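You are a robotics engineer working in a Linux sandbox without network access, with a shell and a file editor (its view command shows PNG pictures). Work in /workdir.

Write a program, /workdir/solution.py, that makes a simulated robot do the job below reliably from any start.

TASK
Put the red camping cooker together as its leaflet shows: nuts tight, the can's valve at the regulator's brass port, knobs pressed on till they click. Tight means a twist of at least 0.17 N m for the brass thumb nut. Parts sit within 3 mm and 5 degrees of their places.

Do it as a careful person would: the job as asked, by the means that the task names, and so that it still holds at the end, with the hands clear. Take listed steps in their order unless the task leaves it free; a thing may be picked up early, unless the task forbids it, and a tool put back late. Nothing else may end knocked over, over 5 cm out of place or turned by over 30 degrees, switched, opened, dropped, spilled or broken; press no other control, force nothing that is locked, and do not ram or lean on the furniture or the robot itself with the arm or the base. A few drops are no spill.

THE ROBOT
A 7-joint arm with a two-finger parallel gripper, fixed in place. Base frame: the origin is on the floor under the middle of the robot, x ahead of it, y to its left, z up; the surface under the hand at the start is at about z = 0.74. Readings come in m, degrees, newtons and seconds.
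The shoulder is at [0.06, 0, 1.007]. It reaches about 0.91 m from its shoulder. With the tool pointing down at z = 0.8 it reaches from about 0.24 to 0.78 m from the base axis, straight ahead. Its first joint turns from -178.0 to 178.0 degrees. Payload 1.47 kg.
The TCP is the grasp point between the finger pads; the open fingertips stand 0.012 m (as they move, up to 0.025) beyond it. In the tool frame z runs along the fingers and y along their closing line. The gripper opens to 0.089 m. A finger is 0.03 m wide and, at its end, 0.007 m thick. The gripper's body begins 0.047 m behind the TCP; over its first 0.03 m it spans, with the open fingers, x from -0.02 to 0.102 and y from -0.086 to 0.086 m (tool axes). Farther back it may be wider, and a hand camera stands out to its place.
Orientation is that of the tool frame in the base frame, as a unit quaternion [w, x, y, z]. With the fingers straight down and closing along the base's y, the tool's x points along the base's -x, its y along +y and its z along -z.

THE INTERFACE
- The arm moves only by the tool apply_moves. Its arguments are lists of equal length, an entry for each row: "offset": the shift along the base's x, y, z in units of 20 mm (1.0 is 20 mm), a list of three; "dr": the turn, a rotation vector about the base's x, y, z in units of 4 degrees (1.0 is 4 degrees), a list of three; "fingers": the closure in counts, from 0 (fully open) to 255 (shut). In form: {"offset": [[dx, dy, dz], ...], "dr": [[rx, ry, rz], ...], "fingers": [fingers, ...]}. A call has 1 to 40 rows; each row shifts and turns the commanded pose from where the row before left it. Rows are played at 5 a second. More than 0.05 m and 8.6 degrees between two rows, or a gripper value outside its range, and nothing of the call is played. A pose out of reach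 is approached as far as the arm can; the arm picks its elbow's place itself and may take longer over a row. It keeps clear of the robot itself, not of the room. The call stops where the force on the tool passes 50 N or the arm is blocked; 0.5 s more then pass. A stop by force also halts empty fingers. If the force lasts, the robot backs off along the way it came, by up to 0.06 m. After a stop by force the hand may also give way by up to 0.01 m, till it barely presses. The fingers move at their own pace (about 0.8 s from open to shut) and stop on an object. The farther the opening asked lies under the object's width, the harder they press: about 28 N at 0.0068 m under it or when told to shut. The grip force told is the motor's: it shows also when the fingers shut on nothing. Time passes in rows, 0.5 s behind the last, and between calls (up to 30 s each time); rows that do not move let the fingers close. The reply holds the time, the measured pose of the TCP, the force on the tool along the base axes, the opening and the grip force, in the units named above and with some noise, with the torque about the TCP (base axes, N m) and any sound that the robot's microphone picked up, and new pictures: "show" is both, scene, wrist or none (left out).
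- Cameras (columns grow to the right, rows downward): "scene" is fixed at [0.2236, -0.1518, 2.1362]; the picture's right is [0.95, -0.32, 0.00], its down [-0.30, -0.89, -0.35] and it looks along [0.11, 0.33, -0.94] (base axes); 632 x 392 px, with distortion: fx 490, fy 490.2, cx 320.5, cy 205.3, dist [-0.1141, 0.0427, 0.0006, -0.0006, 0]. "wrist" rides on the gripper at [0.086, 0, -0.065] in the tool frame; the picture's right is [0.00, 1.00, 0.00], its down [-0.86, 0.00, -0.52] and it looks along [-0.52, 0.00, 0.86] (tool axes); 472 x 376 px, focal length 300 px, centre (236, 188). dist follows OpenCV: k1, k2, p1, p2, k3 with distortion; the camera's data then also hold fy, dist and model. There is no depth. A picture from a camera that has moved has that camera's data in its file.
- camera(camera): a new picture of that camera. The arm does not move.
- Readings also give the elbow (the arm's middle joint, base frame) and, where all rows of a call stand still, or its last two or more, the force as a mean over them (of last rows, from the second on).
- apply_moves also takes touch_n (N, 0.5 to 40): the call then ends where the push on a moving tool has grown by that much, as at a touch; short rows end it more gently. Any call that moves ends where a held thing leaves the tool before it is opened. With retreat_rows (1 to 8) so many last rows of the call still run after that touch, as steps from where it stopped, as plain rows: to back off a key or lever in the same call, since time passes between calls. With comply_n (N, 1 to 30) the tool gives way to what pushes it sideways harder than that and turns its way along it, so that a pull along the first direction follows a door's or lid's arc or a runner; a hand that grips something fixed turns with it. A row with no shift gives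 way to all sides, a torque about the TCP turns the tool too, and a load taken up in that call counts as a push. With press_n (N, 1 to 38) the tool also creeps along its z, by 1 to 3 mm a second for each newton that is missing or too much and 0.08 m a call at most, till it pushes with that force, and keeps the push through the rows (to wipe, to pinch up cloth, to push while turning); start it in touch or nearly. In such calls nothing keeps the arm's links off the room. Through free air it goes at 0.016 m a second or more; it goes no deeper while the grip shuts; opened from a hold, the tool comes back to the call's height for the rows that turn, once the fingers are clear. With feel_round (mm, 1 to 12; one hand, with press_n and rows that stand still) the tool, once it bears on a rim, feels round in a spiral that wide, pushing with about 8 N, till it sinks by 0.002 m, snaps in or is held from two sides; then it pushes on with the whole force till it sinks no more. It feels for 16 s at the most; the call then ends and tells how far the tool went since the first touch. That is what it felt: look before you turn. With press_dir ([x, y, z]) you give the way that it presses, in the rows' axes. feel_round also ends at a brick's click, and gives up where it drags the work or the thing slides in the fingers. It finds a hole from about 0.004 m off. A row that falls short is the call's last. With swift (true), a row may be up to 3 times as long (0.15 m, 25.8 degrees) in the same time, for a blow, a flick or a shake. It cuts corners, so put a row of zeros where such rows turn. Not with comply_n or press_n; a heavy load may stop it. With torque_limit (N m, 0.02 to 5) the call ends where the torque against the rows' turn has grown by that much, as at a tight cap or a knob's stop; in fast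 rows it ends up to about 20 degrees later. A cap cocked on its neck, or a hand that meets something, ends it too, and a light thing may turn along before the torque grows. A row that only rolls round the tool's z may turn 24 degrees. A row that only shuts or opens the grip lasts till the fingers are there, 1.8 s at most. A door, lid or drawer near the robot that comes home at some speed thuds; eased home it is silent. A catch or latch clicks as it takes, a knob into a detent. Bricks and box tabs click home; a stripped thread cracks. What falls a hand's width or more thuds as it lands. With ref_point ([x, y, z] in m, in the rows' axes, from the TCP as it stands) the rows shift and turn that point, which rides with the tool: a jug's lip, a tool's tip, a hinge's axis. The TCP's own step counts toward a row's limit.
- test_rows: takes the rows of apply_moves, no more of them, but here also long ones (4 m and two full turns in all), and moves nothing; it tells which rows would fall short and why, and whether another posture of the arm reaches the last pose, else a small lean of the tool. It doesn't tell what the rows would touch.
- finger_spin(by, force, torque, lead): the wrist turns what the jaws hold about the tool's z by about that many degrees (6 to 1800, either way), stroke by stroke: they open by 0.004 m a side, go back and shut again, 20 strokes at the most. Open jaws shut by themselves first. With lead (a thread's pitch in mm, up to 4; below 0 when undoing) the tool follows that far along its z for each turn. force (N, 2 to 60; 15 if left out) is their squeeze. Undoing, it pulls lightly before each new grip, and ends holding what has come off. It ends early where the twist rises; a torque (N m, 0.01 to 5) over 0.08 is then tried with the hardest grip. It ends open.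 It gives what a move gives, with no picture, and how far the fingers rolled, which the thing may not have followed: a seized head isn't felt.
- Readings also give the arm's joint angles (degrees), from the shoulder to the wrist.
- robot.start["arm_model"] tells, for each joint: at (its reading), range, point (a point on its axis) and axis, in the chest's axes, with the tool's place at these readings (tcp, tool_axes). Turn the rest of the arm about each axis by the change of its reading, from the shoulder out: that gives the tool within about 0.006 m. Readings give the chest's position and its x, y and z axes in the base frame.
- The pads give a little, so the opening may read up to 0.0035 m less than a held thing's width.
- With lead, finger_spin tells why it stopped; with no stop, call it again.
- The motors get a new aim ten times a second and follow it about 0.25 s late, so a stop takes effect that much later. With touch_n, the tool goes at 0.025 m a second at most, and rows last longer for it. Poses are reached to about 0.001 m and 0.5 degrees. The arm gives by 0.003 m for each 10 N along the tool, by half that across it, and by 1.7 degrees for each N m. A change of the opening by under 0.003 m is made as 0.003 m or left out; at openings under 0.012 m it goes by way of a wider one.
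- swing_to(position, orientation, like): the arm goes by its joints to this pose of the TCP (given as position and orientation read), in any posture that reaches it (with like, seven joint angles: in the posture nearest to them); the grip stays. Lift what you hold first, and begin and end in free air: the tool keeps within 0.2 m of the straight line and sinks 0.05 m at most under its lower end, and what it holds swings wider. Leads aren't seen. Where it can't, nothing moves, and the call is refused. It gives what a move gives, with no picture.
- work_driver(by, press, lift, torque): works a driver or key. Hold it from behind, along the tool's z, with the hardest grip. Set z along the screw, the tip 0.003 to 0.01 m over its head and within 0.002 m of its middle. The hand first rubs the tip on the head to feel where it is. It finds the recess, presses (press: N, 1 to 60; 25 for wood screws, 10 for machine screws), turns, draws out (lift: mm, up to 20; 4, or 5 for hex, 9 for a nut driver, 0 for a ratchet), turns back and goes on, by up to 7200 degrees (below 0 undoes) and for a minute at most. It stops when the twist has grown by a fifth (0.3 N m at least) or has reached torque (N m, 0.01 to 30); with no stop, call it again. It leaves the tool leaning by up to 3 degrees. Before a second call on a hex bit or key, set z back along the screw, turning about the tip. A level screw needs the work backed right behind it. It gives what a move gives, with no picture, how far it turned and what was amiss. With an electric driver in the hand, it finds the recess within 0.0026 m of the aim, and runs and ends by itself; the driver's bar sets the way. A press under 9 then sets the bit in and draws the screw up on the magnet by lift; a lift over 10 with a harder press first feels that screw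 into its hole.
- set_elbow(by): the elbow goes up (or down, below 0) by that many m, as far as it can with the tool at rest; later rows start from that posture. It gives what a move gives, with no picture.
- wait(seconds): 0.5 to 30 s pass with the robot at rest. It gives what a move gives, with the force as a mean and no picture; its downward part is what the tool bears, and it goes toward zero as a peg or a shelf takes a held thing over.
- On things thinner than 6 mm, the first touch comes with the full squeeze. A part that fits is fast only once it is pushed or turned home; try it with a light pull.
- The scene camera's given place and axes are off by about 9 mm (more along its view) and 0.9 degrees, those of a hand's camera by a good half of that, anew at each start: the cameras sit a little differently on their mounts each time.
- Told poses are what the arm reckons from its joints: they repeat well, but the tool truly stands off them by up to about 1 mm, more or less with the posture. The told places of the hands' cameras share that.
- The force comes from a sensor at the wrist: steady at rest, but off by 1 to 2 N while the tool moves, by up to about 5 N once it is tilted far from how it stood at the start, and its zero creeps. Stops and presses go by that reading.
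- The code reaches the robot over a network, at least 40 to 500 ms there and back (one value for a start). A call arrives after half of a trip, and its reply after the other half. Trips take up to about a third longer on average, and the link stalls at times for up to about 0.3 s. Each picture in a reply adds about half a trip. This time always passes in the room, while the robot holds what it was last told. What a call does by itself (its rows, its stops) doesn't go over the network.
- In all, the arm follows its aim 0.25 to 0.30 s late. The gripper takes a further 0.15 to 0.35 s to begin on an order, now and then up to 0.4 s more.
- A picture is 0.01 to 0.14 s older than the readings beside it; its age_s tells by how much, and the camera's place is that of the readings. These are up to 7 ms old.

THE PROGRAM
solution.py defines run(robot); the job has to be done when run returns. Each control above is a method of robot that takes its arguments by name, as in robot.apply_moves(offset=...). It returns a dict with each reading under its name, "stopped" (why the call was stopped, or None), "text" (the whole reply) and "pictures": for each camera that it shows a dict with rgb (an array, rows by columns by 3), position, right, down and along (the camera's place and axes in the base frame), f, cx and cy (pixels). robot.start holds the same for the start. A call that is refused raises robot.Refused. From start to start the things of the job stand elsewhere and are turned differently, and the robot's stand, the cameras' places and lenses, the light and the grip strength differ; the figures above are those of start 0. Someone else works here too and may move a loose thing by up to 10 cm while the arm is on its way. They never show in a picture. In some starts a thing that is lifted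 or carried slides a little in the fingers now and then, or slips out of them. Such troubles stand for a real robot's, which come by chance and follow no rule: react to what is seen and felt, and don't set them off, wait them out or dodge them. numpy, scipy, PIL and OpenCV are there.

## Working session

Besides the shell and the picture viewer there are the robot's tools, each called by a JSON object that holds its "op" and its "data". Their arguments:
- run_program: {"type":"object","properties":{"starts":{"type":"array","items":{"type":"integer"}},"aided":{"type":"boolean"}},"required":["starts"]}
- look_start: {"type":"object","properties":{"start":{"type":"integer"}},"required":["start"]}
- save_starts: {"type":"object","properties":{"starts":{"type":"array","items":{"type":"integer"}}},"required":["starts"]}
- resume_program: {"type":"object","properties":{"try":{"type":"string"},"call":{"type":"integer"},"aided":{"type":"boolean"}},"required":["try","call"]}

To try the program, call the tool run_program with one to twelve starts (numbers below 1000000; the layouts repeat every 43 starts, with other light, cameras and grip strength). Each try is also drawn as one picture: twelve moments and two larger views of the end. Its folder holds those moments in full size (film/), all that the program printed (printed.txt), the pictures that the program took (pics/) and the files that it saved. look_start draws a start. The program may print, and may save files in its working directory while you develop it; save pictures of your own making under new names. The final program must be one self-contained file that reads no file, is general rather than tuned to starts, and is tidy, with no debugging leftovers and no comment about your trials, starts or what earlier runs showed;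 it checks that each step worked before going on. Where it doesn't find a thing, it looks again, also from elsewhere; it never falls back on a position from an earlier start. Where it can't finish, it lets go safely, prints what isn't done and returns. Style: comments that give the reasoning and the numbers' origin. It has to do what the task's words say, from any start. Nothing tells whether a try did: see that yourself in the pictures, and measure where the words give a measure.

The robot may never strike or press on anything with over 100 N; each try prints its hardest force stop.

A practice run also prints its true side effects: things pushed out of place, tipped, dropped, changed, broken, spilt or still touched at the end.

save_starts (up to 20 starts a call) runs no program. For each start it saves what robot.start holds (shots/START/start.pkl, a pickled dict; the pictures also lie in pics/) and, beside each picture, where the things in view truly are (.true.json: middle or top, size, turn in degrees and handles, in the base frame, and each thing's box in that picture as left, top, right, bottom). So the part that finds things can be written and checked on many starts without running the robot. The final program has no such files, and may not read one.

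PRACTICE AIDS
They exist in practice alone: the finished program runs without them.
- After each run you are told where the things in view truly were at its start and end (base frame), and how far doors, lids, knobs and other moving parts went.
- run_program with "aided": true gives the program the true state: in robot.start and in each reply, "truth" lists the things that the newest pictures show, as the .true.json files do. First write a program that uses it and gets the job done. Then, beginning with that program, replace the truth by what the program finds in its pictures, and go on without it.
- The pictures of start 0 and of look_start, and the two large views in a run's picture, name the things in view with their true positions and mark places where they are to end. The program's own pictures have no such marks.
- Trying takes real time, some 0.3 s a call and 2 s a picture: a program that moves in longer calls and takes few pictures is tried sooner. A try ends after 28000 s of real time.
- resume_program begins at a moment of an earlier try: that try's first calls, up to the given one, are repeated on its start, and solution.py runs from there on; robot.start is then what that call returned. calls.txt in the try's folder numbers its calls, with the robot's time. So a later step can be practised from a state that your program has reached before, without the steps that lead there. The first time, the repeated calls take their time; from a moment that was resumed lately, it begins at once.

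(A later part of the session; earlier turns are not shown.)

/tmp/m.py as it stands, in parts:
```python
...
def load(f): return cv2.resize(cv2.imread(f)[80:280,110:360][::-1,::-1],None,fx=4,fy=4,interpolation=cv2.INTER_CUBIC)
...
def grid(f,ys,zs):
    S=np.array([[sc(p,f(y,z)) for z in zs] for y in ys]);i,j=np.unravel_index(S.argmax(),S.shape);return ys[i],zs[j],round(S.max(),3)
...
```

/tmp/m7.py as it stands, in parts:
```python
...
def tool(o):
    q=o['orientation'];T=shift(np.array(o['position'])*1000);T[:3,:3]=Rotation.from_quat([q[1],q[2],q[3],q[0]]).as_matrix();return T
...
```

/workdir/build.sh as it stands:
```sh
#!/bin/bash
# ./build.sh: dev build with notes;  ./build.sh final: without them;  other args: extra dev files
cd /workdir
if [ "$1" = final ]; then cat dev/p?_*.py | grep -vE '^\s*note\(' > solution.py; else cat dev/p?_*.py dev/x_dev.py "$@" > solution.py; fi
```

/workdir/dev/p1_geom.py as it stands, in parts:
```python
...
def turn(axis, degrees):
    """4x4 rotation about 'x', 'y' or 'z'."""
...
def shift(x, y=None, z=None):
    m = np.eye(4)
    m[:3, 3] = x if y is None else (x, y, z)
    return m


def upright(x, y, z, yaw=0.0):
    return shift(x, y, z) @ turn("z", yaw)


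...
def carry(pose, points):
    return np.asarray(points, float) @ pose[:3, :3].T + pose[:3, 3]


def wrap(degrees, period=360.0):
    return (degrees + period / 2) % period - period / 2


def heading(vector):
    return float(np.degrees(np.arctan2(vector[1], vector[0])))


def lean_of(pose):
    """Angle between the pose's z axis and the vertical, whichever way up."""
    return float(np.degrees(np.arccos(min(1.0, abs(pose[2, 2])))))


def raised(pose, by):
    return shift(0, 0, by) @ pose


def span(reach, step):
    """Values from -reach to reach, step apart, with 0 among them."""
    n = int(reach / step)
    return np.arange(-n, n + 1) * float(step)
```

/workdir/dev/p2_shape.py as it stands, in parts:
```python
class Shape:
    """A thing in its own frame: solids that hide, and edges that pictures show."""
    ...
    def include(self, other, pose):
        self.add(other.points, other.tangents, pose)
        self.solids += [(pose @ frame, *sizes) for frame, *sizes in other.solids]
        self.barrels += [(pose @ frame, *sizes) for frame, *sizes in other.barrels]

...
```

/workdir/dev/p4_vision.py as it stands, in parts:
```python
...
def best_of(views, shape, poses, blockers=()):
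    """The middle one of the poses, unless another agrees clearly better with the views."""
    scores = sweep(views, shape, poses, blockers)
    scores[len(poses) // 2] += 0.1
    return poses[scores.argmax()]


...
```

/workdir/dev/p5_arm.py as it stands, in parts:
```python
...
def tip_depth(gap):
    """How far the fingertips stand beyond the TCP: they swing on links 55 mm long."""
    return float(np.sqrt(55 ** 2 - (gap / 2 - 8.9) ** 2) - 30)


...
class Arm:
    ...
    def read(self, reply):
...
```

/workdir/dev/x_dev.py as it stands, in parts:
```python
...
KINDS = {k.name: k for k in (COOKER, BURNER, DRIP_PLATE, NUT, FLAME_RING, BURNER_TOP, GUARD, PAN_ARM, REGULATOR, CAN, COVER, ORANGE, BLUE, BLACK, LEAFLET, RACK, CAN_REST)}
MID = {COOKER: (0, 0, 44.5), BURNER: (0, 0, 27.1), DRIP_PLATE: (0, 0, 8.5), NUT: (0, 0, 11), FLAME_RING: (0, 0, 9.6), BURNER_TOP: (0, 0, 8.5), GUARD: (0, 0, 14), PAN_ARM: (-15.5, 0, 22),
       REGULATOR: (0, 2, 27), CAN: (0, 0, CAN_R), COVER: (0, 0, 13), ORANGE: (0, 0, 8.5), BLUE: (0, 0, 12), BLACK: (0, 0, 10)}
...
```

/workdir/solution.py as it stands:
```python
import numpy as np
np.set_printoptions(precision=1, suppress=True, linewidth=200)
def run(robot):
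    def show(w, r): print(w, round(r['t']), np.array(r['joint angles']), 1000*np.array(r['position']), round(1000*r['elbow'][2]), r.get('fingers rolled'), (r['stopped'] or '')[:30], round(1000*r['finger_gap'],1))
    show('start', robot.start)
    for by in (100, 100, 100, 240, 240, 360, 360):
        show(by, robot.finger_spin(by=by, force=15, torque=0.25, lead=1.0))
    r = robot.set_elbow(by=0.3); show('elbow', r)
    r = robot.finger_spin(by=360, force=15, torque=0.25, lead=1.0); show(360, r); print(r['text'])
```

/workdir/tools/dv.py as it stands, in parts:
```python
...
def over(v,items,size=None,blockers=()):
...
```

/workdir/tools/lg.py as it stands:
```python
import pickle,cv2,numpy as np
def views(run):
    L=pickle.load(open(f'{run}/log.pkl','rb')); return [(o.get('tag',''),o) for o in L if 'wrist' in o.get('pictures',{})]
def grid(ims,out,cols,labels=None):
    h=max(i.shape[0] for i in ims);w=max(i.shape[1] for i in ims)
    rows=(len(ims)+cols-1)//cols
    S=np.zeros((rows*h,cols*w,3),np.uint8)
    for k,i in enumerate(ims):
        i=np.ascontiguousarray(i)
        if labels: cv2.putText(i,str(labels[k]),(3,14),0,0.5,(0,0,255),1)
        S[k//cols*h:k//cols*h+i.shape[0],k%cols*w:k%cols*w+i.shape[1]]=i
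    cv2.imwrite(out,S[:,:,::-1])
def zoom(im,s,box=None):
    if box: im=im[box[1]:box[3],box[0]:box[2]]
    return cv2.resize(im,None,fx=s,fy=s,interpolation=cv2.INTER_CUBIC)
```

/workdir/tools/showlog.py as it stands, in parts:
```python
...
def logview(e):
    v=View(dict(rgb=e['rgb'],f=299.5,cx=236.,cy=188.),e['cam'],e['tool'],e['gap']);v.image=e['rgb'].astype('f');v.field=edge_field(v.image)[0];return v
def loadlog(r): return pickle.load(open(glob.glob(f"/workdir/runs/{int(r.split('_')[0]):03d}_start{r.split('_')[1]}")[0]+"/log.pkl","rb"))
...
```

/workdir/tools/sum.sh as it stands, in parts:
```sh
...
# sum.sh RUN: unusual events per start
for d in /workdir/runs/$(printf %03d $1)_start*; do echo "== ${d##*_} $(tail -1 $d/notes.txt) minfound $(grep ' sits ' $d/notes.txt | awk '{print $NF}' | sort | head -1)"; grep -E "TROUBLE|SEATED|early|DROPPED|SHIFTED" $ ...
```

```bash
cd /workdir && cat tools/dv.py; ./build.sh; cat > tools/ev.py <<'E'
"""true offsets of the parts from their seats, from the last aided sighting"""
import sys,glob,pickle,numpy as np,collections
exec(open('/workdir/tools/dv.py').read())
np.set_printoptions(precision=1,suppress=True)
W={COOKER:np.eye(4)}; SEATS=collections.defaultdict(list)
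for k,h,s in STEPS: W[k]=W[h]@s; SEATS[k.name].append(W[k])
ALL=collections.defaultdict(list)
for r in sys.argv[1:]:
  for f in sorted(glob.glob(f'/workdir/runs/{int(r):03d}_start*/log.pkl')):
    log=pickle.load(open(f,'rb')); last={}
    for e in log:
        ck=[t for t in e['truth'] if t['name']==COOKER.name]
        if not ck: continue
        C=upright(*(1000*np.array(ck[0]['centre'][:2])),TABLE,ck[0]['yaw'])
        for t in e['truth']:
            if t['name'] not in SEATS: continue
            k=KINDS[t['name']]; p=carry(inverse(C),1000*np.array(t['centre']))
            d=[p-carry(s,MID[k]) for s in SEATS[k.name]]; i=int(np.argmin([np.linalg.norm(x) for x in d]))
            if np.linalg.norm(d[i])<12:
                s=SEATS[k.name][i]
                last[k.name,i]=(s[:3,:3].T@d[i],t.get('tilt') or 0,wrap(t['yaw']-ck[0]['yaw']-heading(s[:3,0]),180) if k.alike is not ROUND else 0)
    out=[]
    for (n,i),(d,tilt,yaw) in last.items():
        if n==CAN.name: tilt=90-tilt
        ALL[n].append(np.r_[d,tilt,yaw])
        if np.linalg.norm(d)>2.2 or abs(tilt)>3 or abs(yaw)>3: out.append(f'{n}{i} {d} tilt{tilt} yaw{yaw:.0f}')
    print(f.split('/')[-2],len(last),'; '.join(out))
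for n,v in ALL.items():
    v=np.array(v); print(f'{n:20s}',len(v),'mean',v.mean(0),'sd',v.std(0),'max',np.abs(v).max(0))
E
python tools/ev.py 23
```

```text
import sys,pickle,time,glob,json;sys.path.insert(0,'/workdir/tools')
from lg import grid,zoom
import os
for _f in sorted(glob.glob('/workdir/dev/p?_*.py')): exec(compile(open(_f).read(),_f,'exec'))
class FakeRobot:
    def __init__(s,n): s.start=pickle.load(open(f'/workdir/shots/{n}/start.pkl','rb'))
def oview(o,mount):
    p=o['pictures']['wrist'];tool=shift(1000*np.array(o['position']));tool[:3,:3]=camera_pose(p)[:3,:3]@MOUNT[:3,:3].T
    v=View(p,tool@mount,tool,1000*o['finger_gap']);v.tag=o.get('tag');return v
def over(v,items,size=None,blockers=()):
    "items: (shape,pose[,colour]); size: crop around first item to this many px"
    box=[0,0,v.image.shape[1],v.image.shape[0]];s=1
    if size:
        uv=v.project(carry(items[0][1],items[0][0].points));c=(uv.min(0)+uv.max(0))/2;h=(uv.max(0)-uv.min(0)).max()/2*1.15+10;s=size/(2*h);box=[c[0]-h,c[1]-h,c[0]+h,c[1]+h]
    M=np.array([[s,0,-box[0]*s],[0,s,-box[1]*s]],float)
    im=cv2.warpAffine(v.image,M,(int((box[2]-box[0])*s),int((box[3]-box[1])*s)),flags=cv2.INTER_CUBIC).clip(0,255).astype('u1')
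    for it in items:
        P,_=v.edges(it[0],it[1],blockers)
        for u in (v.project(carry(it[1],P))-box[:2])*s:
            cv2.circle(im,(int(u[0]*16),int(u[1]*16)),12,it[2] if len(it)>2 else (0,255,255),-1,cv2.LINE_AA,4)
    return im
np.set_printoptions(precision=2,suppress=True,linewidth=160)Traceback (most recent call last):
  File "/workdir/tools/ev.py", line 17, in <module>
    k=KINDS[t['name']]; p=carry(inverse(C),1000*np.array(t['centre']))
      ^^^^^
NameError: name 'KINDS' is not defined
```

```bash
cd /workdir && sed -i "s#^np.set_printoptions(precision=1,suppress=True)#exec(open('/workdir/dev/x_dev.py').read())#" tools/ev.py && python tools/ev.py 23
```

```text
023_start10 15 brass flame ring0 [ 1.2 -2.3 -0.9] tilt0 yaw0; black burner top0 [ 1.2 -3.3 -1. ] tilt0 yaw0; wind guard ring0 [ 2.1 -1.2  0. ] tilt0 yaw0; black pan arm3 [2.3 0.5 0. ] tilt0 yaw0
023_start11 15 
023_start13 15 slim butane can0 [-0.5  2.5  0. ] tilt0 yaw0
023_start14 15 red bay cover0 [ 0.6 -2.2  1. ] tilt0 yaw0
023_start16 1 
023_start18 3 
023_start22 15 brass flame ring0 [ 1.   2.2 -0.9] tilt0 yaw0; black burner top0 [-0.4  2.5 -1. ] tilt0 yaw0; wind guard ring0 [1.  2.2 0. ] tilt0 yaw0; black pan arm0 [2.7 0.6 0. ] tilt0 yaw1
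023_start27 17 black burner top0 [ 1.  2. -1.] tilt0 yaw0; black pan arm0 [1.3 2.1 0. ] tilt0 yaw1
023_start4 15 
023_start5 15 wind guard ring0 [1.  2.2 0. ] tilt0 yaw0; black pan arm0 [ 2.6 -0.4  0. ] tilt0 yaw0; slim butane can0 [ 0.7 -2.8  0. ] tilt0 yaw0
023_start8 15 black burner top0 [ 1.5  1.3 -1. ] tilt0 yaw0; black pan arm0 [1.5 2.  0. ] tilt0 yaw1
023_start9 16 black burner top0 [ 0.5 -1.9 -1. ] tilt0 yaw0
burner body          12 mean [ 0.1  0.  -0.1  0.   0. ] sd [0.5 0.7 0.  0.  0. ] max [1.2 1.3 0.1 0.  0. ]
steel drip plate     11 mean [ 0.3  0.4 -0.5  0.   0.2] sd [0.5 0.5 0.  0.  0.7] max [1.1 1.  0.5 0.  1. ]
brass thumb nut      21 mean [ 0.2 -0.   0.   0.   0. ] sd [0.3 0.7 0.  0.  0. ] max [0.8 1.2 0.  0.  0. ]
brass flame ring     10 mean [ 0.5 -0.  -0.9  0.   0. ] sd [0.5 1.4 0.  0.  0. ] max [1.2 2.3 0.9 0.  0. ]
black burner top     10 mean [ 0.4  0.3 -1.   0.   0. ] sd [0.7 1.7 0.  0.  0. ] max [1.5 3.3 1.  0.  0. ]
wind guard ring      10 mean [0.7 0.5 0.  0.  0. ] sd [0.8 1.1 0.  0.  0. ] max [2.1 2.2 0.  0.  0. ]
black pan arm        40 mean [0.7 0.2 0.  0.  0.3] sd [0.8 1.  0.  0.  0.6] max [2.7 2.1 0.  0.  1. ]
gas regulator        10 mean [ 0.2  0.1  0.   0.  -0.1] sd [0.3 0.9 0.  0.  0.3] max [0.6 1.5 0.  0.  1. ]
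slim butane can      10 mean [-0.4  0.6  0.   0.   0. ] sd [0.7 1.4 0.  0.  0. ] max [1.5 2.8 0.  0.  0. ]
red bay cover        10 mean [ 0.2 -0.5  1.   0.   0.2] sd [0.8 1.  0.  0.  0.4] max [1.5 2.2 1.  0.  1. ]
black gas knob       10 mean [ 0.2 -0.   0.   0.   0. ] sd [0.6 0.8 0.  0.  0. ] max [1.2 1.3 0.  0.  0. ]
orange spark button  2 mean [ 0.4 -0.   0.5  0.   0. ] sd [0.4 0.  0.  0.  0. ] max [0.8 0.1 0.5 0.  0. ]
blue lock knob       1 mean [0. 1. 0. 0. 0.] sd [0. 0. 0. 0. 0.] max [0. 1. 0. 0. 0.]
```

```bash
cd /workdir && for s in 10 11 13 14 22 27 4 5 8 9; do echo "== $s"; grep -E "butane|lowered|pushed|felt|sits" runs/023_start$s/notes.txt | awk '/way slim/{p=1} p{print} /sits slim/{p=0}' | grep -E "held|lowered|sits" | tail -3 | sed -E 's/stopped in row.*//; s/ +/ /g; s/slim butane can//' | cut -c1-120; done
```

```text
== 10
 [133] t=1115 held  d=[ 0. 0. 0. -0. -0. -0.] f=0.54 gap=50.0 T[ 0.8 1.6 -0.4] tilt90/0 yaw0
 t=1121 lowered [0.6 0.7 2.4] [-2.6 -0.1 -0.5] 
 t=1131 sits  [-0.4 0. 1. -0.5 0.1 0. ] 0.66
== 11
 [126] t=899 held  d=[0. 0. 0. 0. 0. 0.] f=0.58 gap=50.0 T[0.4 0.9 0.4] tilt90/12 yaw0
 t=905 lowered [-0. 0.7 1.3] [ 0.6 -0.3 0.5] 
 t=913 sits  [-0.5 0.3 1. -0.2 -0.1 -0.1] 0.83
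== 13
 [126] t=872 held  d=[0. 0. 0. 0. 0. 0.] f=0.56 gap=50.0 T[ 0.8 0.5 -0.4] tilt90/12 yaw-0
 t=877 lowered [0.9 1. 1.2] [0.1 1.6 0. ] 
 t=884 sits  [-0.4 1.1 1.4 0.5 -0.3 -0.1] 0.88
== 14
 [131] t=912 held  d=[ 0. 0. 0. 0. -0. -0.] f=0.61 gap=49.6 T[ 0.6 0.4 -0.5] tilt90/24 yaw0
 t=917 lowered [-0.5 1.1 1.5] [-0.8 1.1 0.8] 
 t=924 sits  [-0.4 0.4 1.3 0.2 -0.1 -0. ] 0.85
== 22
 [126] t=879 held  d=[0. 0. 0. 0. 0. 0.] f=0.53 gap=49.5 T[ 0.8 2.1 -0.7] tilt90/12 yaw0
 t=885 lowered [-0.4 0.7 1.5] [-1.3 0.4 0.6] 
 t=893 sits  [-0.6 0.5 1.8 0.3 0.1 -0.1] 0.80
== 27
 [127] t=920 held  d=[ 0. 0. 0. -0. 0. 0.] f=0.56 gap=49.9 T[ 1. -0.1 -0.8] tilt90/0 yaw-0
 t=926 lowered [-1.2 0.6 1.3] [ 0.8 0.5 -1.4] 
 t=933 sits  [-0.4 -0.1 1.3 0.3 -0.2 0. ] 0.81
== 4
 [132] t=958 held  d=[ 0. 0. 0. -0. -0. 0.] f=0.67 gap=49.9 T[ 1.2 -0.4 -0.6] tilt90/0 yaw-0
 t=964 lowered [0.4 0.3 1.6] [-0.1 0.4 0.1] 
 t=971 sits  [-0.7 0.3 1.2 0.3 0.1 -0.1] 0.90
== 5
 [130] t=928 held  d=[ 0. 0. 0. -0. 0. 0.] f=0.42 gap=49.5 T[ 1. -0.2 -0.5] tilt88/24 yaw-0
 t=933 lowered [-0.1 0.4 3.1] [ 0.4 -0.2 0.5] 
 t=961 sits  [-0.5 -2.6 1.1 -0.3 -0. -0.1] 0.85
== 8
 [127] t=927 held  d=[ 0. 0. 0. 0. -0. -0.] f=0.54 gap=50.0 T[ 0.2 -0. -0.4] tilt90/0 yaw-0
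 t=933 lowered [-0.1 0.6 1.5] [-0.2 0.1 0.7] 
 t=941 sits  [-0.5 -0.2 1.2 0.1 0.1 -0. ] 0.76
== 9
 [132] t=1018 held  d=[ 0. 0. 0. 0. 0. -0.] f=0.68 gap=49.6 T[ 0.6 -0.3 -0.3] tilt90/0 yaw-0
 t=1024 lowered [ 0.6 -0.9 0.8] [-0.4 -1.3 -0.1] 
 t=1034 sits  [-0.3 -1.5 0.8 -0.3 0. 0. ] 0.90
```

```bash
cd /workdir && cat tools/showlog.py; cat tools/sub.py; cat build.sh; cat tools/sum.sh; cat tools/lay.py
```

```text
"showlog RUN i,j,.. [size] [cols]: overlays of logged fits -> v/a.png"
exec(open('/workdir/tools/dv.py').read());exec(open('/workdir/dev/x_dev.py').read())
def logview(e):
    v=View(dict(rgb=e['rgb'],f=299.5,cx=236.,cy=188.),e['cam'],e['tool'],e['gap']);v.image=e['rgb'].astype('f');v.field=edge_field(v.image)[0];return v
def loadlog(r): return pickle.load(open(glob.glob(f"/workdir/runs/{int(r.split('_')[0]):03d}_start{r.split('_')[1]}")[0]+"/log.pkl","rb"))
if __name__=='__main__':
    L=loadlog(sys.argv[1]);ids=[]
    for t in sys.argv[2].split(','): ids+=list(range(int(t.split('-')[0]),int(t.split('-')[-1])+1))
    size=int(sys.argv[3]) if len(sys.argv)>3 else 300
    ims=[over(logview(L[i]),[(KINDS[L[i]['name']].shape,L[i]['pose'])],size or None,[(KINDS[n].shape,p) for n,p in L[i]['things']] if L[i]['what']!='held' else ()) for i in ids]
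    grid(ims,'/workdir/v/a.png',int(sys.argv[4]) if len(sys.argv)>4 else 5,[f"{i} {L[i]['what']} {L[i]['found']:.2f}" for i in ids])
def sub(p,a,b):
    p='/workdir/dev/'+p;s=open(p).read();assert s.count(a)==1,(p,a,s.count(a));open(p,'w').write(s.replace(a,b))
def between(p,a,b,new):
    "replace from a up to (not including) b"
    p='/workdir/dev/'+p;s=open(p).read();assert s.count(a)==1,(p,a,s.count(a));i=s.index(a);j=s.index(b,i+1) if b else len(s);open(p,'w').write(s[:i]+new+s[j:])
#!/bin/bash
# ./build.sh: dev build with notes;  ./build.sh final: without them;  other args: extra dev files
cd /workdir
if [ "$1" = final ]; then cat dev/p?_*.py | grep -vE '^\s*note\(' > solution.py; else cat dev/p?_*.py dev/x_dev.py "$@" > solution.py; fi
#!/bin/bash
# sum.sh RUN: unusual events per start
for d in /workdir/runs/$(printf %03d $1)_start*; do echo "== ${d##*_} $(tail -1 $d/notes.txt) minfound $(grep ' sits ' $d/notes.txt | awk '{print $NF}' | sort | head -1)"; grep -E "TROUBLE|SEATED|early|DROPPED|SHIFTED" $d/notes.txt | sed -E 's/ +/ /g; s/-0\. /0. /g; s/; the commanded pose is now the measured one//; s/stopped in row [0-9]+: //' | cut -c1-${2:-130} | head -${3:-8}; done
exec(open('/workdir/tools/sv.py').read());exec(open('/workdir/dev/x_dev.py').read())
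def layout_table(n):
    f='/workdir/dev/tb43.pkl';TB=pickle.load(open(f,'rb')) if os.path.exists(f) else {}
    if n not in TB:
        r=FakeRobot(n);p=r.start['pictures']['scene'];v=View(p,camera_pose(p));T=truths(n)
        c=[t for t in T if t['name']==COOKER.name][0];cp=upright(*(1000*np.array(c['centre'][:2])),TABLE,c['yaw'])
        q,_=sharpen([v],COOKER,cp,40);off=shift(cp[:3,3]-q[:3,3])
        sq=c['centre'][1]<.2;best=None
        for y in ((-180,-130,-80,-30,20,70,120) if sq else range(-150,151,50)):
            g=upright(585,y,TABLE,-90) if sq else upright(541,429,TABLE,-45)@shift(y,0,0)
            P=nearby(inverse(off)@g,60,3,(-1,0,1));s=sweep([v],TABLE_TOP.shape,P)
            if best is None or s.max()>best[0]: best=(s.max(),off@P[s.argmax()],g)
        TB[n]=upright(*best[1][:2,3],TABLE,-90 if sq else -45);pickle.dump(TB,open(f,'wb'))
    return TB[n]
def layout(n):
    things=[]
    for t in truths(n):
        if t['name'] not in KINDS: continue
        k=KINDS[t['name']];p=upright(1000*t['centre'][0],1000*t['centre'][1],TABLE+k.stand,t['yaw'])
        if k is PAN_ARM: p=p@shift(15.5,0,0)
        if k is REGULATOR: p=p@shift(0,-2,0)
        things.append(Thing(k,p))
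    a=[t.pose for t in things if t.kind is PAN_ARM]
    if len(a)==4: things.append(Thing(RACK,upright(*np.mean([(p@shift(-15.5,0,0))[:2,3] for p in a],0),TABLE,heading(a[0][:3,0]))))
    things+=[Thing(CAN_REST,raised(t.pose,-6)) for t in things if t.kind is CAN]
    tp=layout_table(n);things.append(Thing(LEAFLET,tp@shift(-10,135,0)))
    return things,tp
def staged(n,upto=None):
    th,tp=layout(n);room=Room(Arm(FakeRobot(n)));room.things=th
    room.set_table(tp)
    for kind,host,seat in STEPS:
        c=[t for t in th if t.kind is kind and not t.mounted]
        if not c: continue
        t=c[0];S=[h for h in th if h.kind is host][0].pose@seat
        if kind is upto: return room,t,S,tp
        t.pose=S;t.mounted=True
```

```bash
cd /workdir && cat > /tmp/h1.py <<'E'
import sys; sys.argv=['x']
src=open('/workdir/tools/showlog.py').read().split("if __name__")[0]; exec(src)
import collections
R=collections.defaultdict(list)
for f in sorted(glob.glob('/workdir/runs/023_start*/log.pkl')):
    L=pickle.load(open(f,'rb'))
    for i,e in enumerate(L[:-1]):
        n=L[i+1]
        if e['what']!='held' or n['name']!=COOKER.name or not np.allclose(e['tool'],n['tool']): continue
        k=KINDS[e['name']]; v=logview(e)
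        c=[t for t in e['truth'] if t['name']==k.name]; ck=[t for t in e['truth'] if t['name']==COOKER.name]
        if not c or not ck: continue
        def err(p):
            m=carry(p,MID[k]); t=min(c,key=lambda t:np.linalg.norm(1000*np.array(t['centre'])-m))
            d=1000*np.array(t['centre'])-m-(1000*np.array(ck[0]['centre'])-carry(n['pose'],MID[COOKER]))
            y=0 if k.alike is ROUND else wrap(t['yaw']-heading(p[:3,0]),180)
            return np.r_[v.tool[:3,:3].T@d,y]
        pads=v.tool@shift(0,0,tip_depth(e['gap']))
        p2,fd=fit([v],k.shape,e['pose'],np.array([0.7,0.4,0.5,0.3,1,3 if k is DRIP_PLATE else 0.3]),(),pads,(8,6,4,3,2,1.5) if k is DRIP_PLATE else (3,2,1.5,1.5))
        R[k.name].append(np.r_[err(e['pose']),err(p2),fd])
for n,v in R.items():
    v=np.array(v); print(f'{n:20s}',len(v),'mean',v[:,:4].mean(0),v[:,4:8].mean(0),'rms',np.sqrt((v[:,:4]**2).mean(0)),np.sqrt((v[:,4:8]**2).mean(0)),'found %.2f min %.2f'%(np.median(v[:,8]),v[:,8].min()))
E
python /tmp/h1.py
```

```text
burner body          24 mean [ 0.   0.  -0.2  0. ] [ 0.1 -0.2 -0.1  0. ] rms [0.4 0.4 0.3 0. ] [0.4 0.4 0.3 0. ] found 0.90 min 0.79
steel drip plate     28 mean [-0.  -0.1 -0.5  0.8] [ 0.2 -0.3 -0.5  0.6] rms [0.5 0.4 0.6 1.5] [0.6 0.5 0.6 1.2] found 0.81 min 0.34
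brass thumb nut      44 mean [ 0.1  0.1 -0.4  0. ] [ 0.3 -0.  -0.4  0. ] rms [0.7 0.5 0.6 0. ] [0.7 0.5 0.6 0. ] found 0.70 min 0.59
brass flame ring     20 mean [-0.   0.1  0.   0. ] [-0.  -0.1  0.   0. ] rms [0.5 0.7 0.3 0. ] [0.5 0.7 0.3 0. ] found 0.87 min 0.67
black burner top     20 mean [ 0.3  0.3 -0.3  0. ] [ 0.3  0.1 -0.2  0. ] rms [0.5 0.6 0.4 0. ] [0.5 0.5 0.4 0. ] found 0.75 min 0.62
wind guard ring      20 mean [ 1.3 -0.2 -0.   0. ] [ 1.3 -0.2 -0.1  0. ] rms [1.9 0.6 0.7 0. ] [2.  0.7 0.8 0. ] found 0.78 min 0.30
black pan arm        80 mean [ 0.3  0.1 -0.3 -0. ] [ 0.6  0.  -0.2  0. ] rms [0.7 0.5 0.6 0.3] [0.9 0.5 0.6 0.3] found 0.77 min 0.40
gas regulator        20 mean [ 0.4  0.  -0.4 -0. ] [ 0.2 -0.1 -0.2 -0. ] rms [0.7 0.4 0.6 0.3] [0.7 0.4 0.4 0.2] found 0.82 min 0.54
slim butane can      22 mean [ 0.5  0.3  0.5 -0. ] [ 0.4  0.1  0.6 -0.1] rms [1.2 0.6 0.7 0.3] [0.9 0.5 0.8 0.4] found 0.76 min 0.66
red bay cover        20 mean [ 0.3  0.1 -1.  -0. ] [ 0.3  0.  -0.9  0.1] rms [0.8 0.5 1.  0.2] [0.9 0.6 1.  0.3] found 0.61 min 0.48
black gas knob       20 mean [ 0.1 -0.1 -0.4  0. ] [ 0.  -0.3 -0.2  0. ] rms [0.9 0.4 0.7 0. ] [0.8 0.5 0.5 0. ] found 0.67 min 0.55
orange spark button  2 mean [ 0.3  0.6 -1.1  0. ] [ 0.5  0.3 -1.   0. ] rms [0.3 0.7 1.1 0. ] [0.5 0.5 1.  0. ] found 0.77 min 0.73
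```

```bash
cd /workdir && grep -h "held wind" runs/023_start*/notes.txt | sed -E 's/ +/ /g; s/held wind guard ring//; s/-0\. /0. /g' | awk 'NR%3!=1' | cut -c1-110; python tools/showlog.py 23_16 14,18 0 2; cp v/a.png v/b.png; python tools/showlog.py 23_10 $(grep "held wind" runs/023_start10/notes.txt | tail -2 | sed -E 's/ *\[([0-9]+)\].*/\1/' | paste -sd,) 0 2; python -c "
import cv2,numpy as np
cv2.imwrite('/workdir/v/a.png',np.vstack([cv2.imread('/workdir/v/b.png'),cv2.imread('/workdir/v/a.png')]))"
```

```text
 [71] t=819  d=[-0.7 -0.3 1.3 0. 0.4 -0.7] f=0.61 gap=5.2 T[ 1. 1.5 -1.4] tilt0/1
 [73] t=822  d=[0. 0.1 0.1 0.1 0.1 0. ] f=0.58 gap=5.2 T[ 1.1 1.3 -1.6] tilt1/0
 [64] t=654  d=[-0.4 -0.1 -0.1 0. -0.1 0.6] f=0.71 gap=5.1 T[ 0.3 -0.5 -0.3] tilt0/0
 [66] t=656  d=[ 0. 0. 0. 0. 0. -0.] f=0.71 gap=5.1 T[ 0.6 -0.2 0.7] tilt0/0
 [64] t=634  d=[-0.5 0.9 -0.2 -0.2 0.1 1.4] f=0.77 gap=5.3 T[-0.5 0.3 0.1] tilt1/1
 [66] t=636  d=[ 0. 0.1 0. 0. 0. 0.1] f=0.79 gap=5.3 T[-0.2 -0.3 0.2] tilt1/1
 [68] t=665  d=[ 0.2 -0.2 -0.1 -0.1 0. 0. ] f=0.00 gap=5.1 T[ 0.2 -0.3 0.5] tilt0/0
 [69] t=671  d=[ 1.1 -0.7 -6.9 -0.7 0.6 -1.6] f=0.75 gap=5.1 T[-1.4 0. 0.2] tilt1/1
 [63] t=634  d=[-0.7 -0.2 -0.2 -0.2 0. 0.3] f=0.00 gap=4.8 T[2.7 4.1 1.6] tilt1/0
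 [64] t=640  d=[-0.1 1.1 0. 1.7 0. 0. ] f=0.40 gap=4.8 T[4.3 2.2 1.8] tilt2/2
 [64] t=670  d=[0. 0.6 0. -0.1 0. -0.1] f=0.00 gap=5.3 T[0. -0.1 -0.4] tilt0/0
 [65] t=675  d=[-0.4 -0.4 1.5 0. 0.3 -0.6] f=0.67 gap=5.3 T[-0.3 0.7 -1.8] tilt0/0
 [69] t=696  d=[ 0.2 0.3 -0.1 -0.1 -0.1 0. ] f=0.00 gap=5.1 T[-0.5 -1. 0.3] tilt0/0
 [70] t=702  d=[-0.4 0.6 0.1 0. 0. 0.8] f=0.80 gap=5.1 T[ 0.1 -0.6 0. ] tilt0/0
 [63] t=646  d=[0. -0.4 -0.1 -0.2 0. 0.2] f=0.00 gap=5.3 T[3. 0.7 0.5] tilt0/0
 [64] t=652  d=[-0.5 -0.1 -0.7 1.4 1.1 1. ] f=0.39 gap=5.3 T[1.9 2.6 1.6] tilt0/2
 [64] t=680  d=[ 0.5 -0.1 -0.1 -0.1 0.1 -0.1] f=0.00 gap=4.9 T[0. -0.1 -0.3] tilt0/0
 [65] t=686  d=[-0.1 -0.5 0.1 0.2 -0.2 -0.7] f=0.73 gap=4.9 T[-1.1 0.2 -0.7] tilt0/1
 [63] t=692  d=[ 0.4 0.6 0. -0.1 -0.1 -0.2] f=0.00 gap=5.1 T[ 3.7 -0.6 0.8] tilt1/0
 [64] t=702  d=[-2.7 -2.4 1.2 -1.1 -0.3 -4. ] f=0.80 gap=5.1 T[-0.1 -0.2 -0.6] tilt1/1
```

View /workdir/v/a.png

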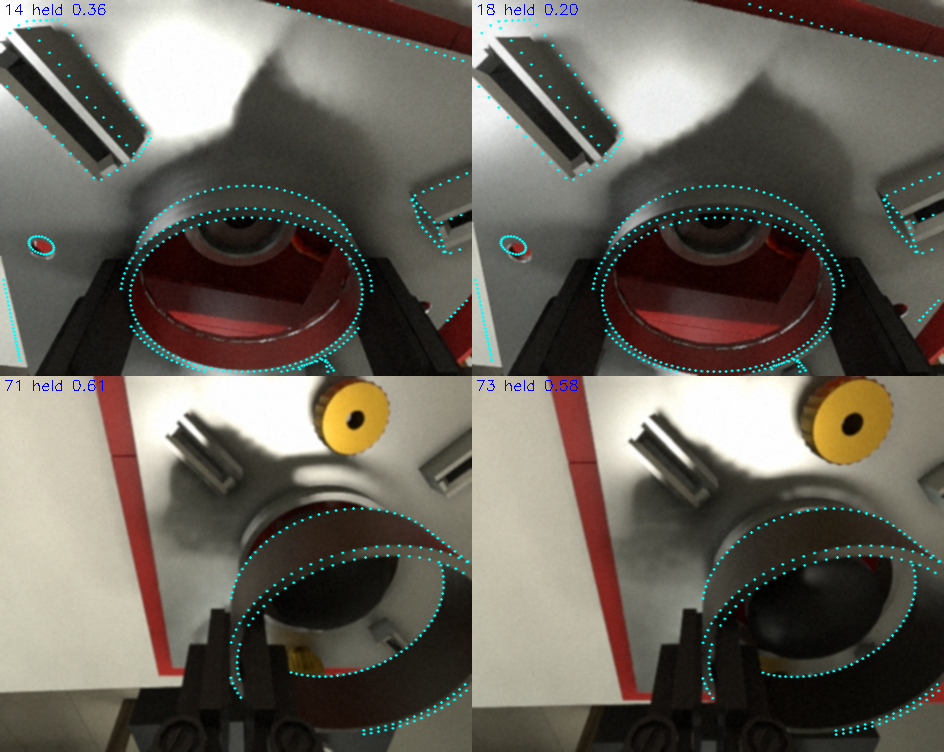

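```bash
cd /workdir && cat > /tmp/h2.py <<'E'
import sys; sys.argv=['x']
src=open('/workdir/tools/showlog.py').read().split("if __name__")[0]; exec(src)
import collections
R=collections.defaultdict(list)
def refollow(v,k,pose,width):
    pads=v.tool@shift(0,0,tip_depth(width)-6)
    twists=span(8,1) if k in (GUARD,DRIP_PLATE) else (0,)
    poses=[raised(pads@turn('z',a)@turn('y',b)@inverse(pads)@pose,r) for a in twists for b in span(8,2) for r in span(14,1)]
    pose=best_of([v],k.shape,poses)
    tw=2 if k in (GUARD,DRIP_PLATE) else 0.3
    return fit([v],k.shape,pose,np.array([0.7,0.4,0.7,tw if k is GUARD else 0.3,1,tw]),(),pads,(5,4,3,2,1.5,1.5))
for f in sorted(glob.glob('/workdir/runs/023_start*/log.pkl')):
    L=pickle.load(open(f,'rb'))
    for i,e in enumerate(L[:-1]):
        n=L[i+1]
        if e['what']!='held' or n['name']!=COOKER.name or not np.allclose(e['tool'],n['tool']): continue
        k=KINDS[e['name']]; v=logview(e)
        c=[t for t in e['truth'] if t['name']==k.name]; ck=[t for t in e['truth'] if t['name']==COOKER.name]
        if not c or not ck: continue
        def err(p):
            m=carry(p,MID[k]); t=min(c,key=lambda t:np.linalg.norm(1000*np.array(t['centre'])-m))
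            d=1000*np.array(t['centre'])-m-(1000*np.array(ck[0]['centre'])-carry(n['pose'],MID[COOKER]))
            y=0 if k.alike is ROUND else wrap(t['yaw']-heading(p[:3,0]),180)
            return np.r_[v.tool[:3,:3].T@d,y,(lean_of(p)-(t.get('tilt') or 0))*(k is not CAN)]
        p2,fd=refollow(v,k,e['before'],e['gap'])
        R[k.name].append(np.r_[err(e['pose']),err(p2),fd])
for n,v in R.items():
    v=np.array(v); print(f'{n:20s}',len(v),'rms',np.sqrt((v[:,:5]**2).mean(0)),np.sqrt((v[:,5:10]**2).mean(0)),'max',np.abs(v[:,5:10]).max(0),'found %.2f min %.2f'%(np.median(v[:,10]),v[:,10].min()))
E
time python /tmp/h2.py
```

```text
burner body          24 rms [0.4 0.4 0.3 0.  0.3] [0.4 0.4 0.3 0.  0.3] max [0.7 1.  0.6 0.  0.5] found 0.90 min 0.80
steel drip plate     28 rms [0.5 0.4 0.6 1.5 1. ] [0.5 0.5 0.5 0.4 0.4] max [1.4 0.9 1.  1.7 0.7] found 0.81 min 0.61
brass thumb nut      44 rms [0.7 0.5 0.6 0.  0.4] [0.6 0.5 0.6 0.  2.4] max [1.7 1.6 1.  0.  3.5] found 0.80 min 0.70
brass flame ring     20 rms [0.5 0.7 0.3 0.  0.4] [0.5 0.7 0.3 0.  0.3] max [1.  1.2 0.7 0.  0.6] found 0.87 min 0.67
black burner top     20 rms [0.5 0.6 0.4 0.  0.3] [0.5 0.5 0.4 0.  0.4] max [1.1 1.  0.6 0.  0.7] found 0.76 min 0.62
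wind guard ring      20 rms [1.9 0.6 0.7 0.  0.7] [0.8 0.7 0.6 0.  0.6] max [1.6 1.3 1.3 0.  1.2] found 0.79 min 0.67
black pan arm        80 rms [0.7 0.5 0.6 0.3 0.3] [1.1 0.5 7.1 0.3 3.8] max [ 3.   1.1 15.1  0.8  9. ] found 0.76 min 0.31
gas regulator        20 rms [0.7 0.4 0.6 0.3 0.2] [0.7 0.4 0.4 0.2 0.3] max [1.1 0.9 0.9 0.5 0.5] found 0.83 min 0.53
slim butane can      22 rms [1.2 0.6 0.7 0.3 0. ] [0.9 0.5 0.8 0.4 0. ] max [2.6 1.  1.4 0.9 0. ] found 0.75 min 0.71
red bay cover        20 rms [0.8 0.5 1.  0.2 0.3] [1.  0.6 1.  0.3 0.5] max [1.7 1.3 1.7 0.5 1. ] found 0.60 min 0.45
black gas knob       20 rms [0.9 0.4 0.7 0.  0.3] [0.8 0.5 0.5 0.  0.4] max [1.4 1.2 0.9 0.  0.8] found 0.66 min 0.55
orange spark button  2 rms [0.3 0.7 1.1 0.  0.2] [0.4 0.5 1.  0.  0.3] max [0.5 0.7 1.1 0.  0.3] found 0.77 min 0.75
real	0m21.074s
user	0m20.886s
sys	0m0.540s
```

```bash
cd /workdir && grep -h racked runs/023_start*/notes.txt | sed -E 's/.*racked//' | paste - - | head -14; python - <<'E'
import glob,re,collections,numpy as np
C=collections.defaultdict(list);M=collections.defaultdict(list);K=collections.defaultdict(list)
for f in glob.glob('/workdir/runs/023_start*/notes.txt'):
    held=None;n=0
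    for l in open(f):
        m=re.search(r'\] t=\d+ (held|refit) (.*?) d=.* f=([\d.]+)',l)
        if m:
            if m[1]=='held': held=m[2]
            elif m[2].startswith('red camp'): C[held].append(float(m[3])); held=None
            else: K[m[2]].append(float(m[3])); held=None
        m=re.search(r'found (.*?) \[.* m=([\d.]+)',l)
        if m: M[m[1]].append(float(m[2]))
print('cooker found by held:',{k:(min(v),np.median(v).round(2)) for k,v in C.items()})
print('merit',{k:(min(v),np.median(v).round(2)) for k,v in M.items()})
print('refit',{k:np.sort(v)[:4].tolist() for k,v in K.items()})
E
```

```text
 [0.5 0.5 0.4 0.4]	 [0.3 0.3 0.3 0.2]
 [0.3 0.2 0.2 0.3]	 [0.6 0.6 0.5 0.5]
 [0.4 0.3 0.3 0.3]	 [0.6 0.6 0.5 0.5]
 [0.4 0.4 0.3 0.3]	 [0.5 0.5 0.5 0.5]
 [0.4 0.5 0.4 0.4]	 [0.3 0.3 0.2 0.2]
 [0.4 0.3 0.3 0.3]	 [0.6 0.5 0.5 0.5]
 [0.4 0.5 0.5 0.4]	 [0.3 0.4 0.3 0.3]
 [0.3 0.3 0.2 0.3]	 [0.6 0.5 0.5 0.4]
 [0.6 0.5 0.5 0.4]	 [0.3 0.3 0.3 0.3]
 [0.5 0.4 0.5 0.5]	 [0.4 0.4 0.2 0.2]
 [0.6 0.5 0.5 0.5]	 [0.3 0.3 0.3 0.3]
 [0.3 0.3 0.3 0.3]	 [0.5 0.5 0.5 0.5]
cooker found by held: {'burner body': (0.81, np.float64(0.92)), None: (0.3, np.float64(0.72)), 'steel drip plate': (0.65, np.float64(0.82)), 'brass thumb nut': (0.7, np.float64(0.88)), 'brass flame ring': (0.66, np.float64(0.8)), 'black burner top': (0.67, np.float64(0.77)), 'wind guard ring': (0.71, np.float64(0.79)), 'black pan arm': (0.66, np.float64(0.8)), 'gas regulator': (0.57, np.float64(0.7)), 'slim butane can': (0.56, np.float64(0.79)), 'red bay cover': (0.65, np.float64(0.72)), 'orange spark button': (0.3, np.float64(0.72)), 'blue lock knob': (0.56, np.float64(0.72)), 'black gas knob': (0.49, np.float64(0.7))}
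merit {'steel drip plate': (0.57, np.float64(0.63)), 'red bay cover': (0.72, np.float64(0.8)), 'pan arm holder': (0.63, np.float64(0.76)), 'slim butane can': (0.51, np.float64(0.64)), 'wind guard ring': (0.68, np.float64(0.79)), 'burner body': (0.59, np.float64(0.68)), 'black burner top': (0.79, np.float64(0.84)), 'brass flame ring': (0.79, np.float64(0.84)), 'gas regulator': (0.41, np.float64(0.56)), 'black gas knob': (0.77, np.float64(0.8)), 'blue lock knob': (0.71, np.float64(0.8)), 'orange spark button': (0.81, np.float64(0.83)), 'brass thumb nut': (0.62, np.float64(0.79))}
refit {'burner body': [0.69, 0.77, 0.77, 0.79], 'steel drip plate': [0.72, 0.72, 0.73, 0.73], 'brass thumb nut': [0.54, 0.56, 0.59, 0.62], 'brass flame ring': [0.65, 0.69, 0.73, 0.77], 'black burner top': [0.61, 0.66, 0.68, 0.69], 'wind guard ring': [0.06, 0.36, 0.45, 0.59], 'black pan arm': [0.58, 0.58, 0.59, 0.61], 'gas regulator': [0.7, 0.72, 0.73, 0.73], 'slim butane can': [0.66, 0.71, 0.72, 0.74], 'red bay cover': [0.4, 0.45, 0.48, 0.48], 'orange spark button': [0.34, 0.4, 0.65, 0.67], 'blue lock knob': [0.47, 0.58, 0.6, 0.62], 'black gas knob': [0.6, 0.62, 0.63, 0.65]}
```

```bash
cd /workdir && grep -E "refit red bay cover" runs/023_start*/notes.txt | sed -E 's/runs.023_//; s/\/notes.txt: */ /; s/refit.*f=/ /; s/ gap.*//' | awk '{a[$1]=a[$1]" "$2$4} END{for(k in a) print k,a[k]}'; grep -E "refit red camp.*f=0\.[2-5]" runs/023_start*/notes.txt | sed -E 's/runs.023_//; s/\/notes.txt: */ /; s/refit red camping cooker//; s/ +/ /g' | cut -c1-110 | awk '$0~/f=0.[234]/'
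```

```text
start27  [131]0.72 [132]0.48 [133]0.65 [140]0.71
start4  [136]0.78 [137]0.45 [138]0.70 [145]0.74
start5  [134]0.90 [135]0.68 [136]0.78 [143]0.76
start10  [137]0.64 [138]0.50 [139]0.59 [146]0.62
start8  [131]0.71 [132]0.40 [133]0.58 [140]0.81
start11  [130]0.72 [131]0.48 [132]0.59 [139]0.77
start9  [136]0.94 [137]0.69 [138]0.81 [145]0.76
start22  [130]0.79 [131]0.62 [132]0.72 [139]0.79
start13  [130]0.77 [131]0.57 [132]0.68 [139]0.73
start14  [135]0.91 [136]0.67 [137]0.79 [144]0.85
start10 [145] t=1176 d=[ 0.2 -0.1 0.4 -0. -0. -0. ] f=0.38 gap=18.4 T[-0.4 0.5 -0.9] tilt0/0 yaw-0
start10 [174] t=1331 d=[ 0.2 0.1 0.1 -0. 0. -0. ] f=0.49 gap=34.0 T[-0.6 0.8 -1. ] tilt0/0 yaw-0
start11 [138] t=964 d=[-0.2 0. -0.2 -0. 0. -0.1] f=0.39 gap=19.7 T[-0.7 -0.1 -0.1] tilt0/0 yaw-0
start13 [138] t=928 d=[0. 0.2 0.1 0. 0. 0.1] f=0.42 gap=18.4 T[-1.4 0.6 -0.3] tilt0/0 yaw0
start14 [143] t=960 d=[ 0. 0.1 0.1 -0. -0. 0. ] f=0.41 gap=18.2 T[ 0.2 -0.4 -0. ] tilt0/0 yaw-0
start22 [138] t=932 d=[ 0.1 0.1 -0.2 0. -0. -0.1] f=0.35 gap=18.5 T[ 0.3 1.8 -0.3] tilt0/0 yaw0
start27 [139] t=976 d=[-0.3 0.1 -0. -0. -0. -0.1] f=0.30 gap=18.4 T[-0.9 0.3 -0.9] tilt0/0 yaw-0
start4 [144] t=1011 d=[ 0.3 0. 0.4 -0. -0. -0.1] f=0.43 gap=18.2 T[ 0.2 -0.1 -0.4] tilt0/0 yaw-0
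start5 [142] t=1000 d=[-0. 0. -0.2 -0. -0. -0. ] f=0.35 gap=18.5 T[0.4 1.1 0.1] tilt0/0 yaw0
start5 [149] t=1024 d=[-0.3 0.4 -0.7 0. 0. 0. ] f=0.39 gap=21.1 T[0.7 0.7 0.8] tilt0/0 yaw0
start5 [151] t=1026 d=[-0.1 0.2 0.2 0. 0. 0. ] f=0.30 gap=21.1 T[0.7 0.5 0.6] tilt0/0 yaw0
start8 [139] t=985 d=[-0.1 0.2 -0.1 0. -0. 0.1] f=0.40 gap=18.4 T[-0.3 -0.2 -0.7] tilt0/0 yaw-0
start9 [144] t=1079 d=[ 0.2 0.1 0.5 0. -0. 0.2] f=0.47 gap=18.2 T[-0.1 -1.2 -0.9] tilt0/0 yaw-1
```

```bash
cd /workdir && cat > /tmp/o.py <<'E'
import sys; sys.argv=['x']
exec(open('/workdir/tools/showlog.py').read().split("if __name__")[0])
L=loadlog('23_5'); ims=[]
for i in (149,151):
    e=L[i]; v=logview(e); whole=Shape(); whole.include(COOKER.shape,np.eye(4))
    for n,p in e['things']:
        q=inverse(e['before'])@p
        if abs(q[0,3])<150 and abs(q[1,3])<120: whole.include(KINDS[n].shape,q)
    ims.append(over(v,[(whole,e['pose'])],None,[(ORANGE.shape,L[i-1]['pose'])]))
grid(ims,'/workdir/v/a.png',2,['149','151'])
E
python /tmp/o.py
```

```text
(no output)
```

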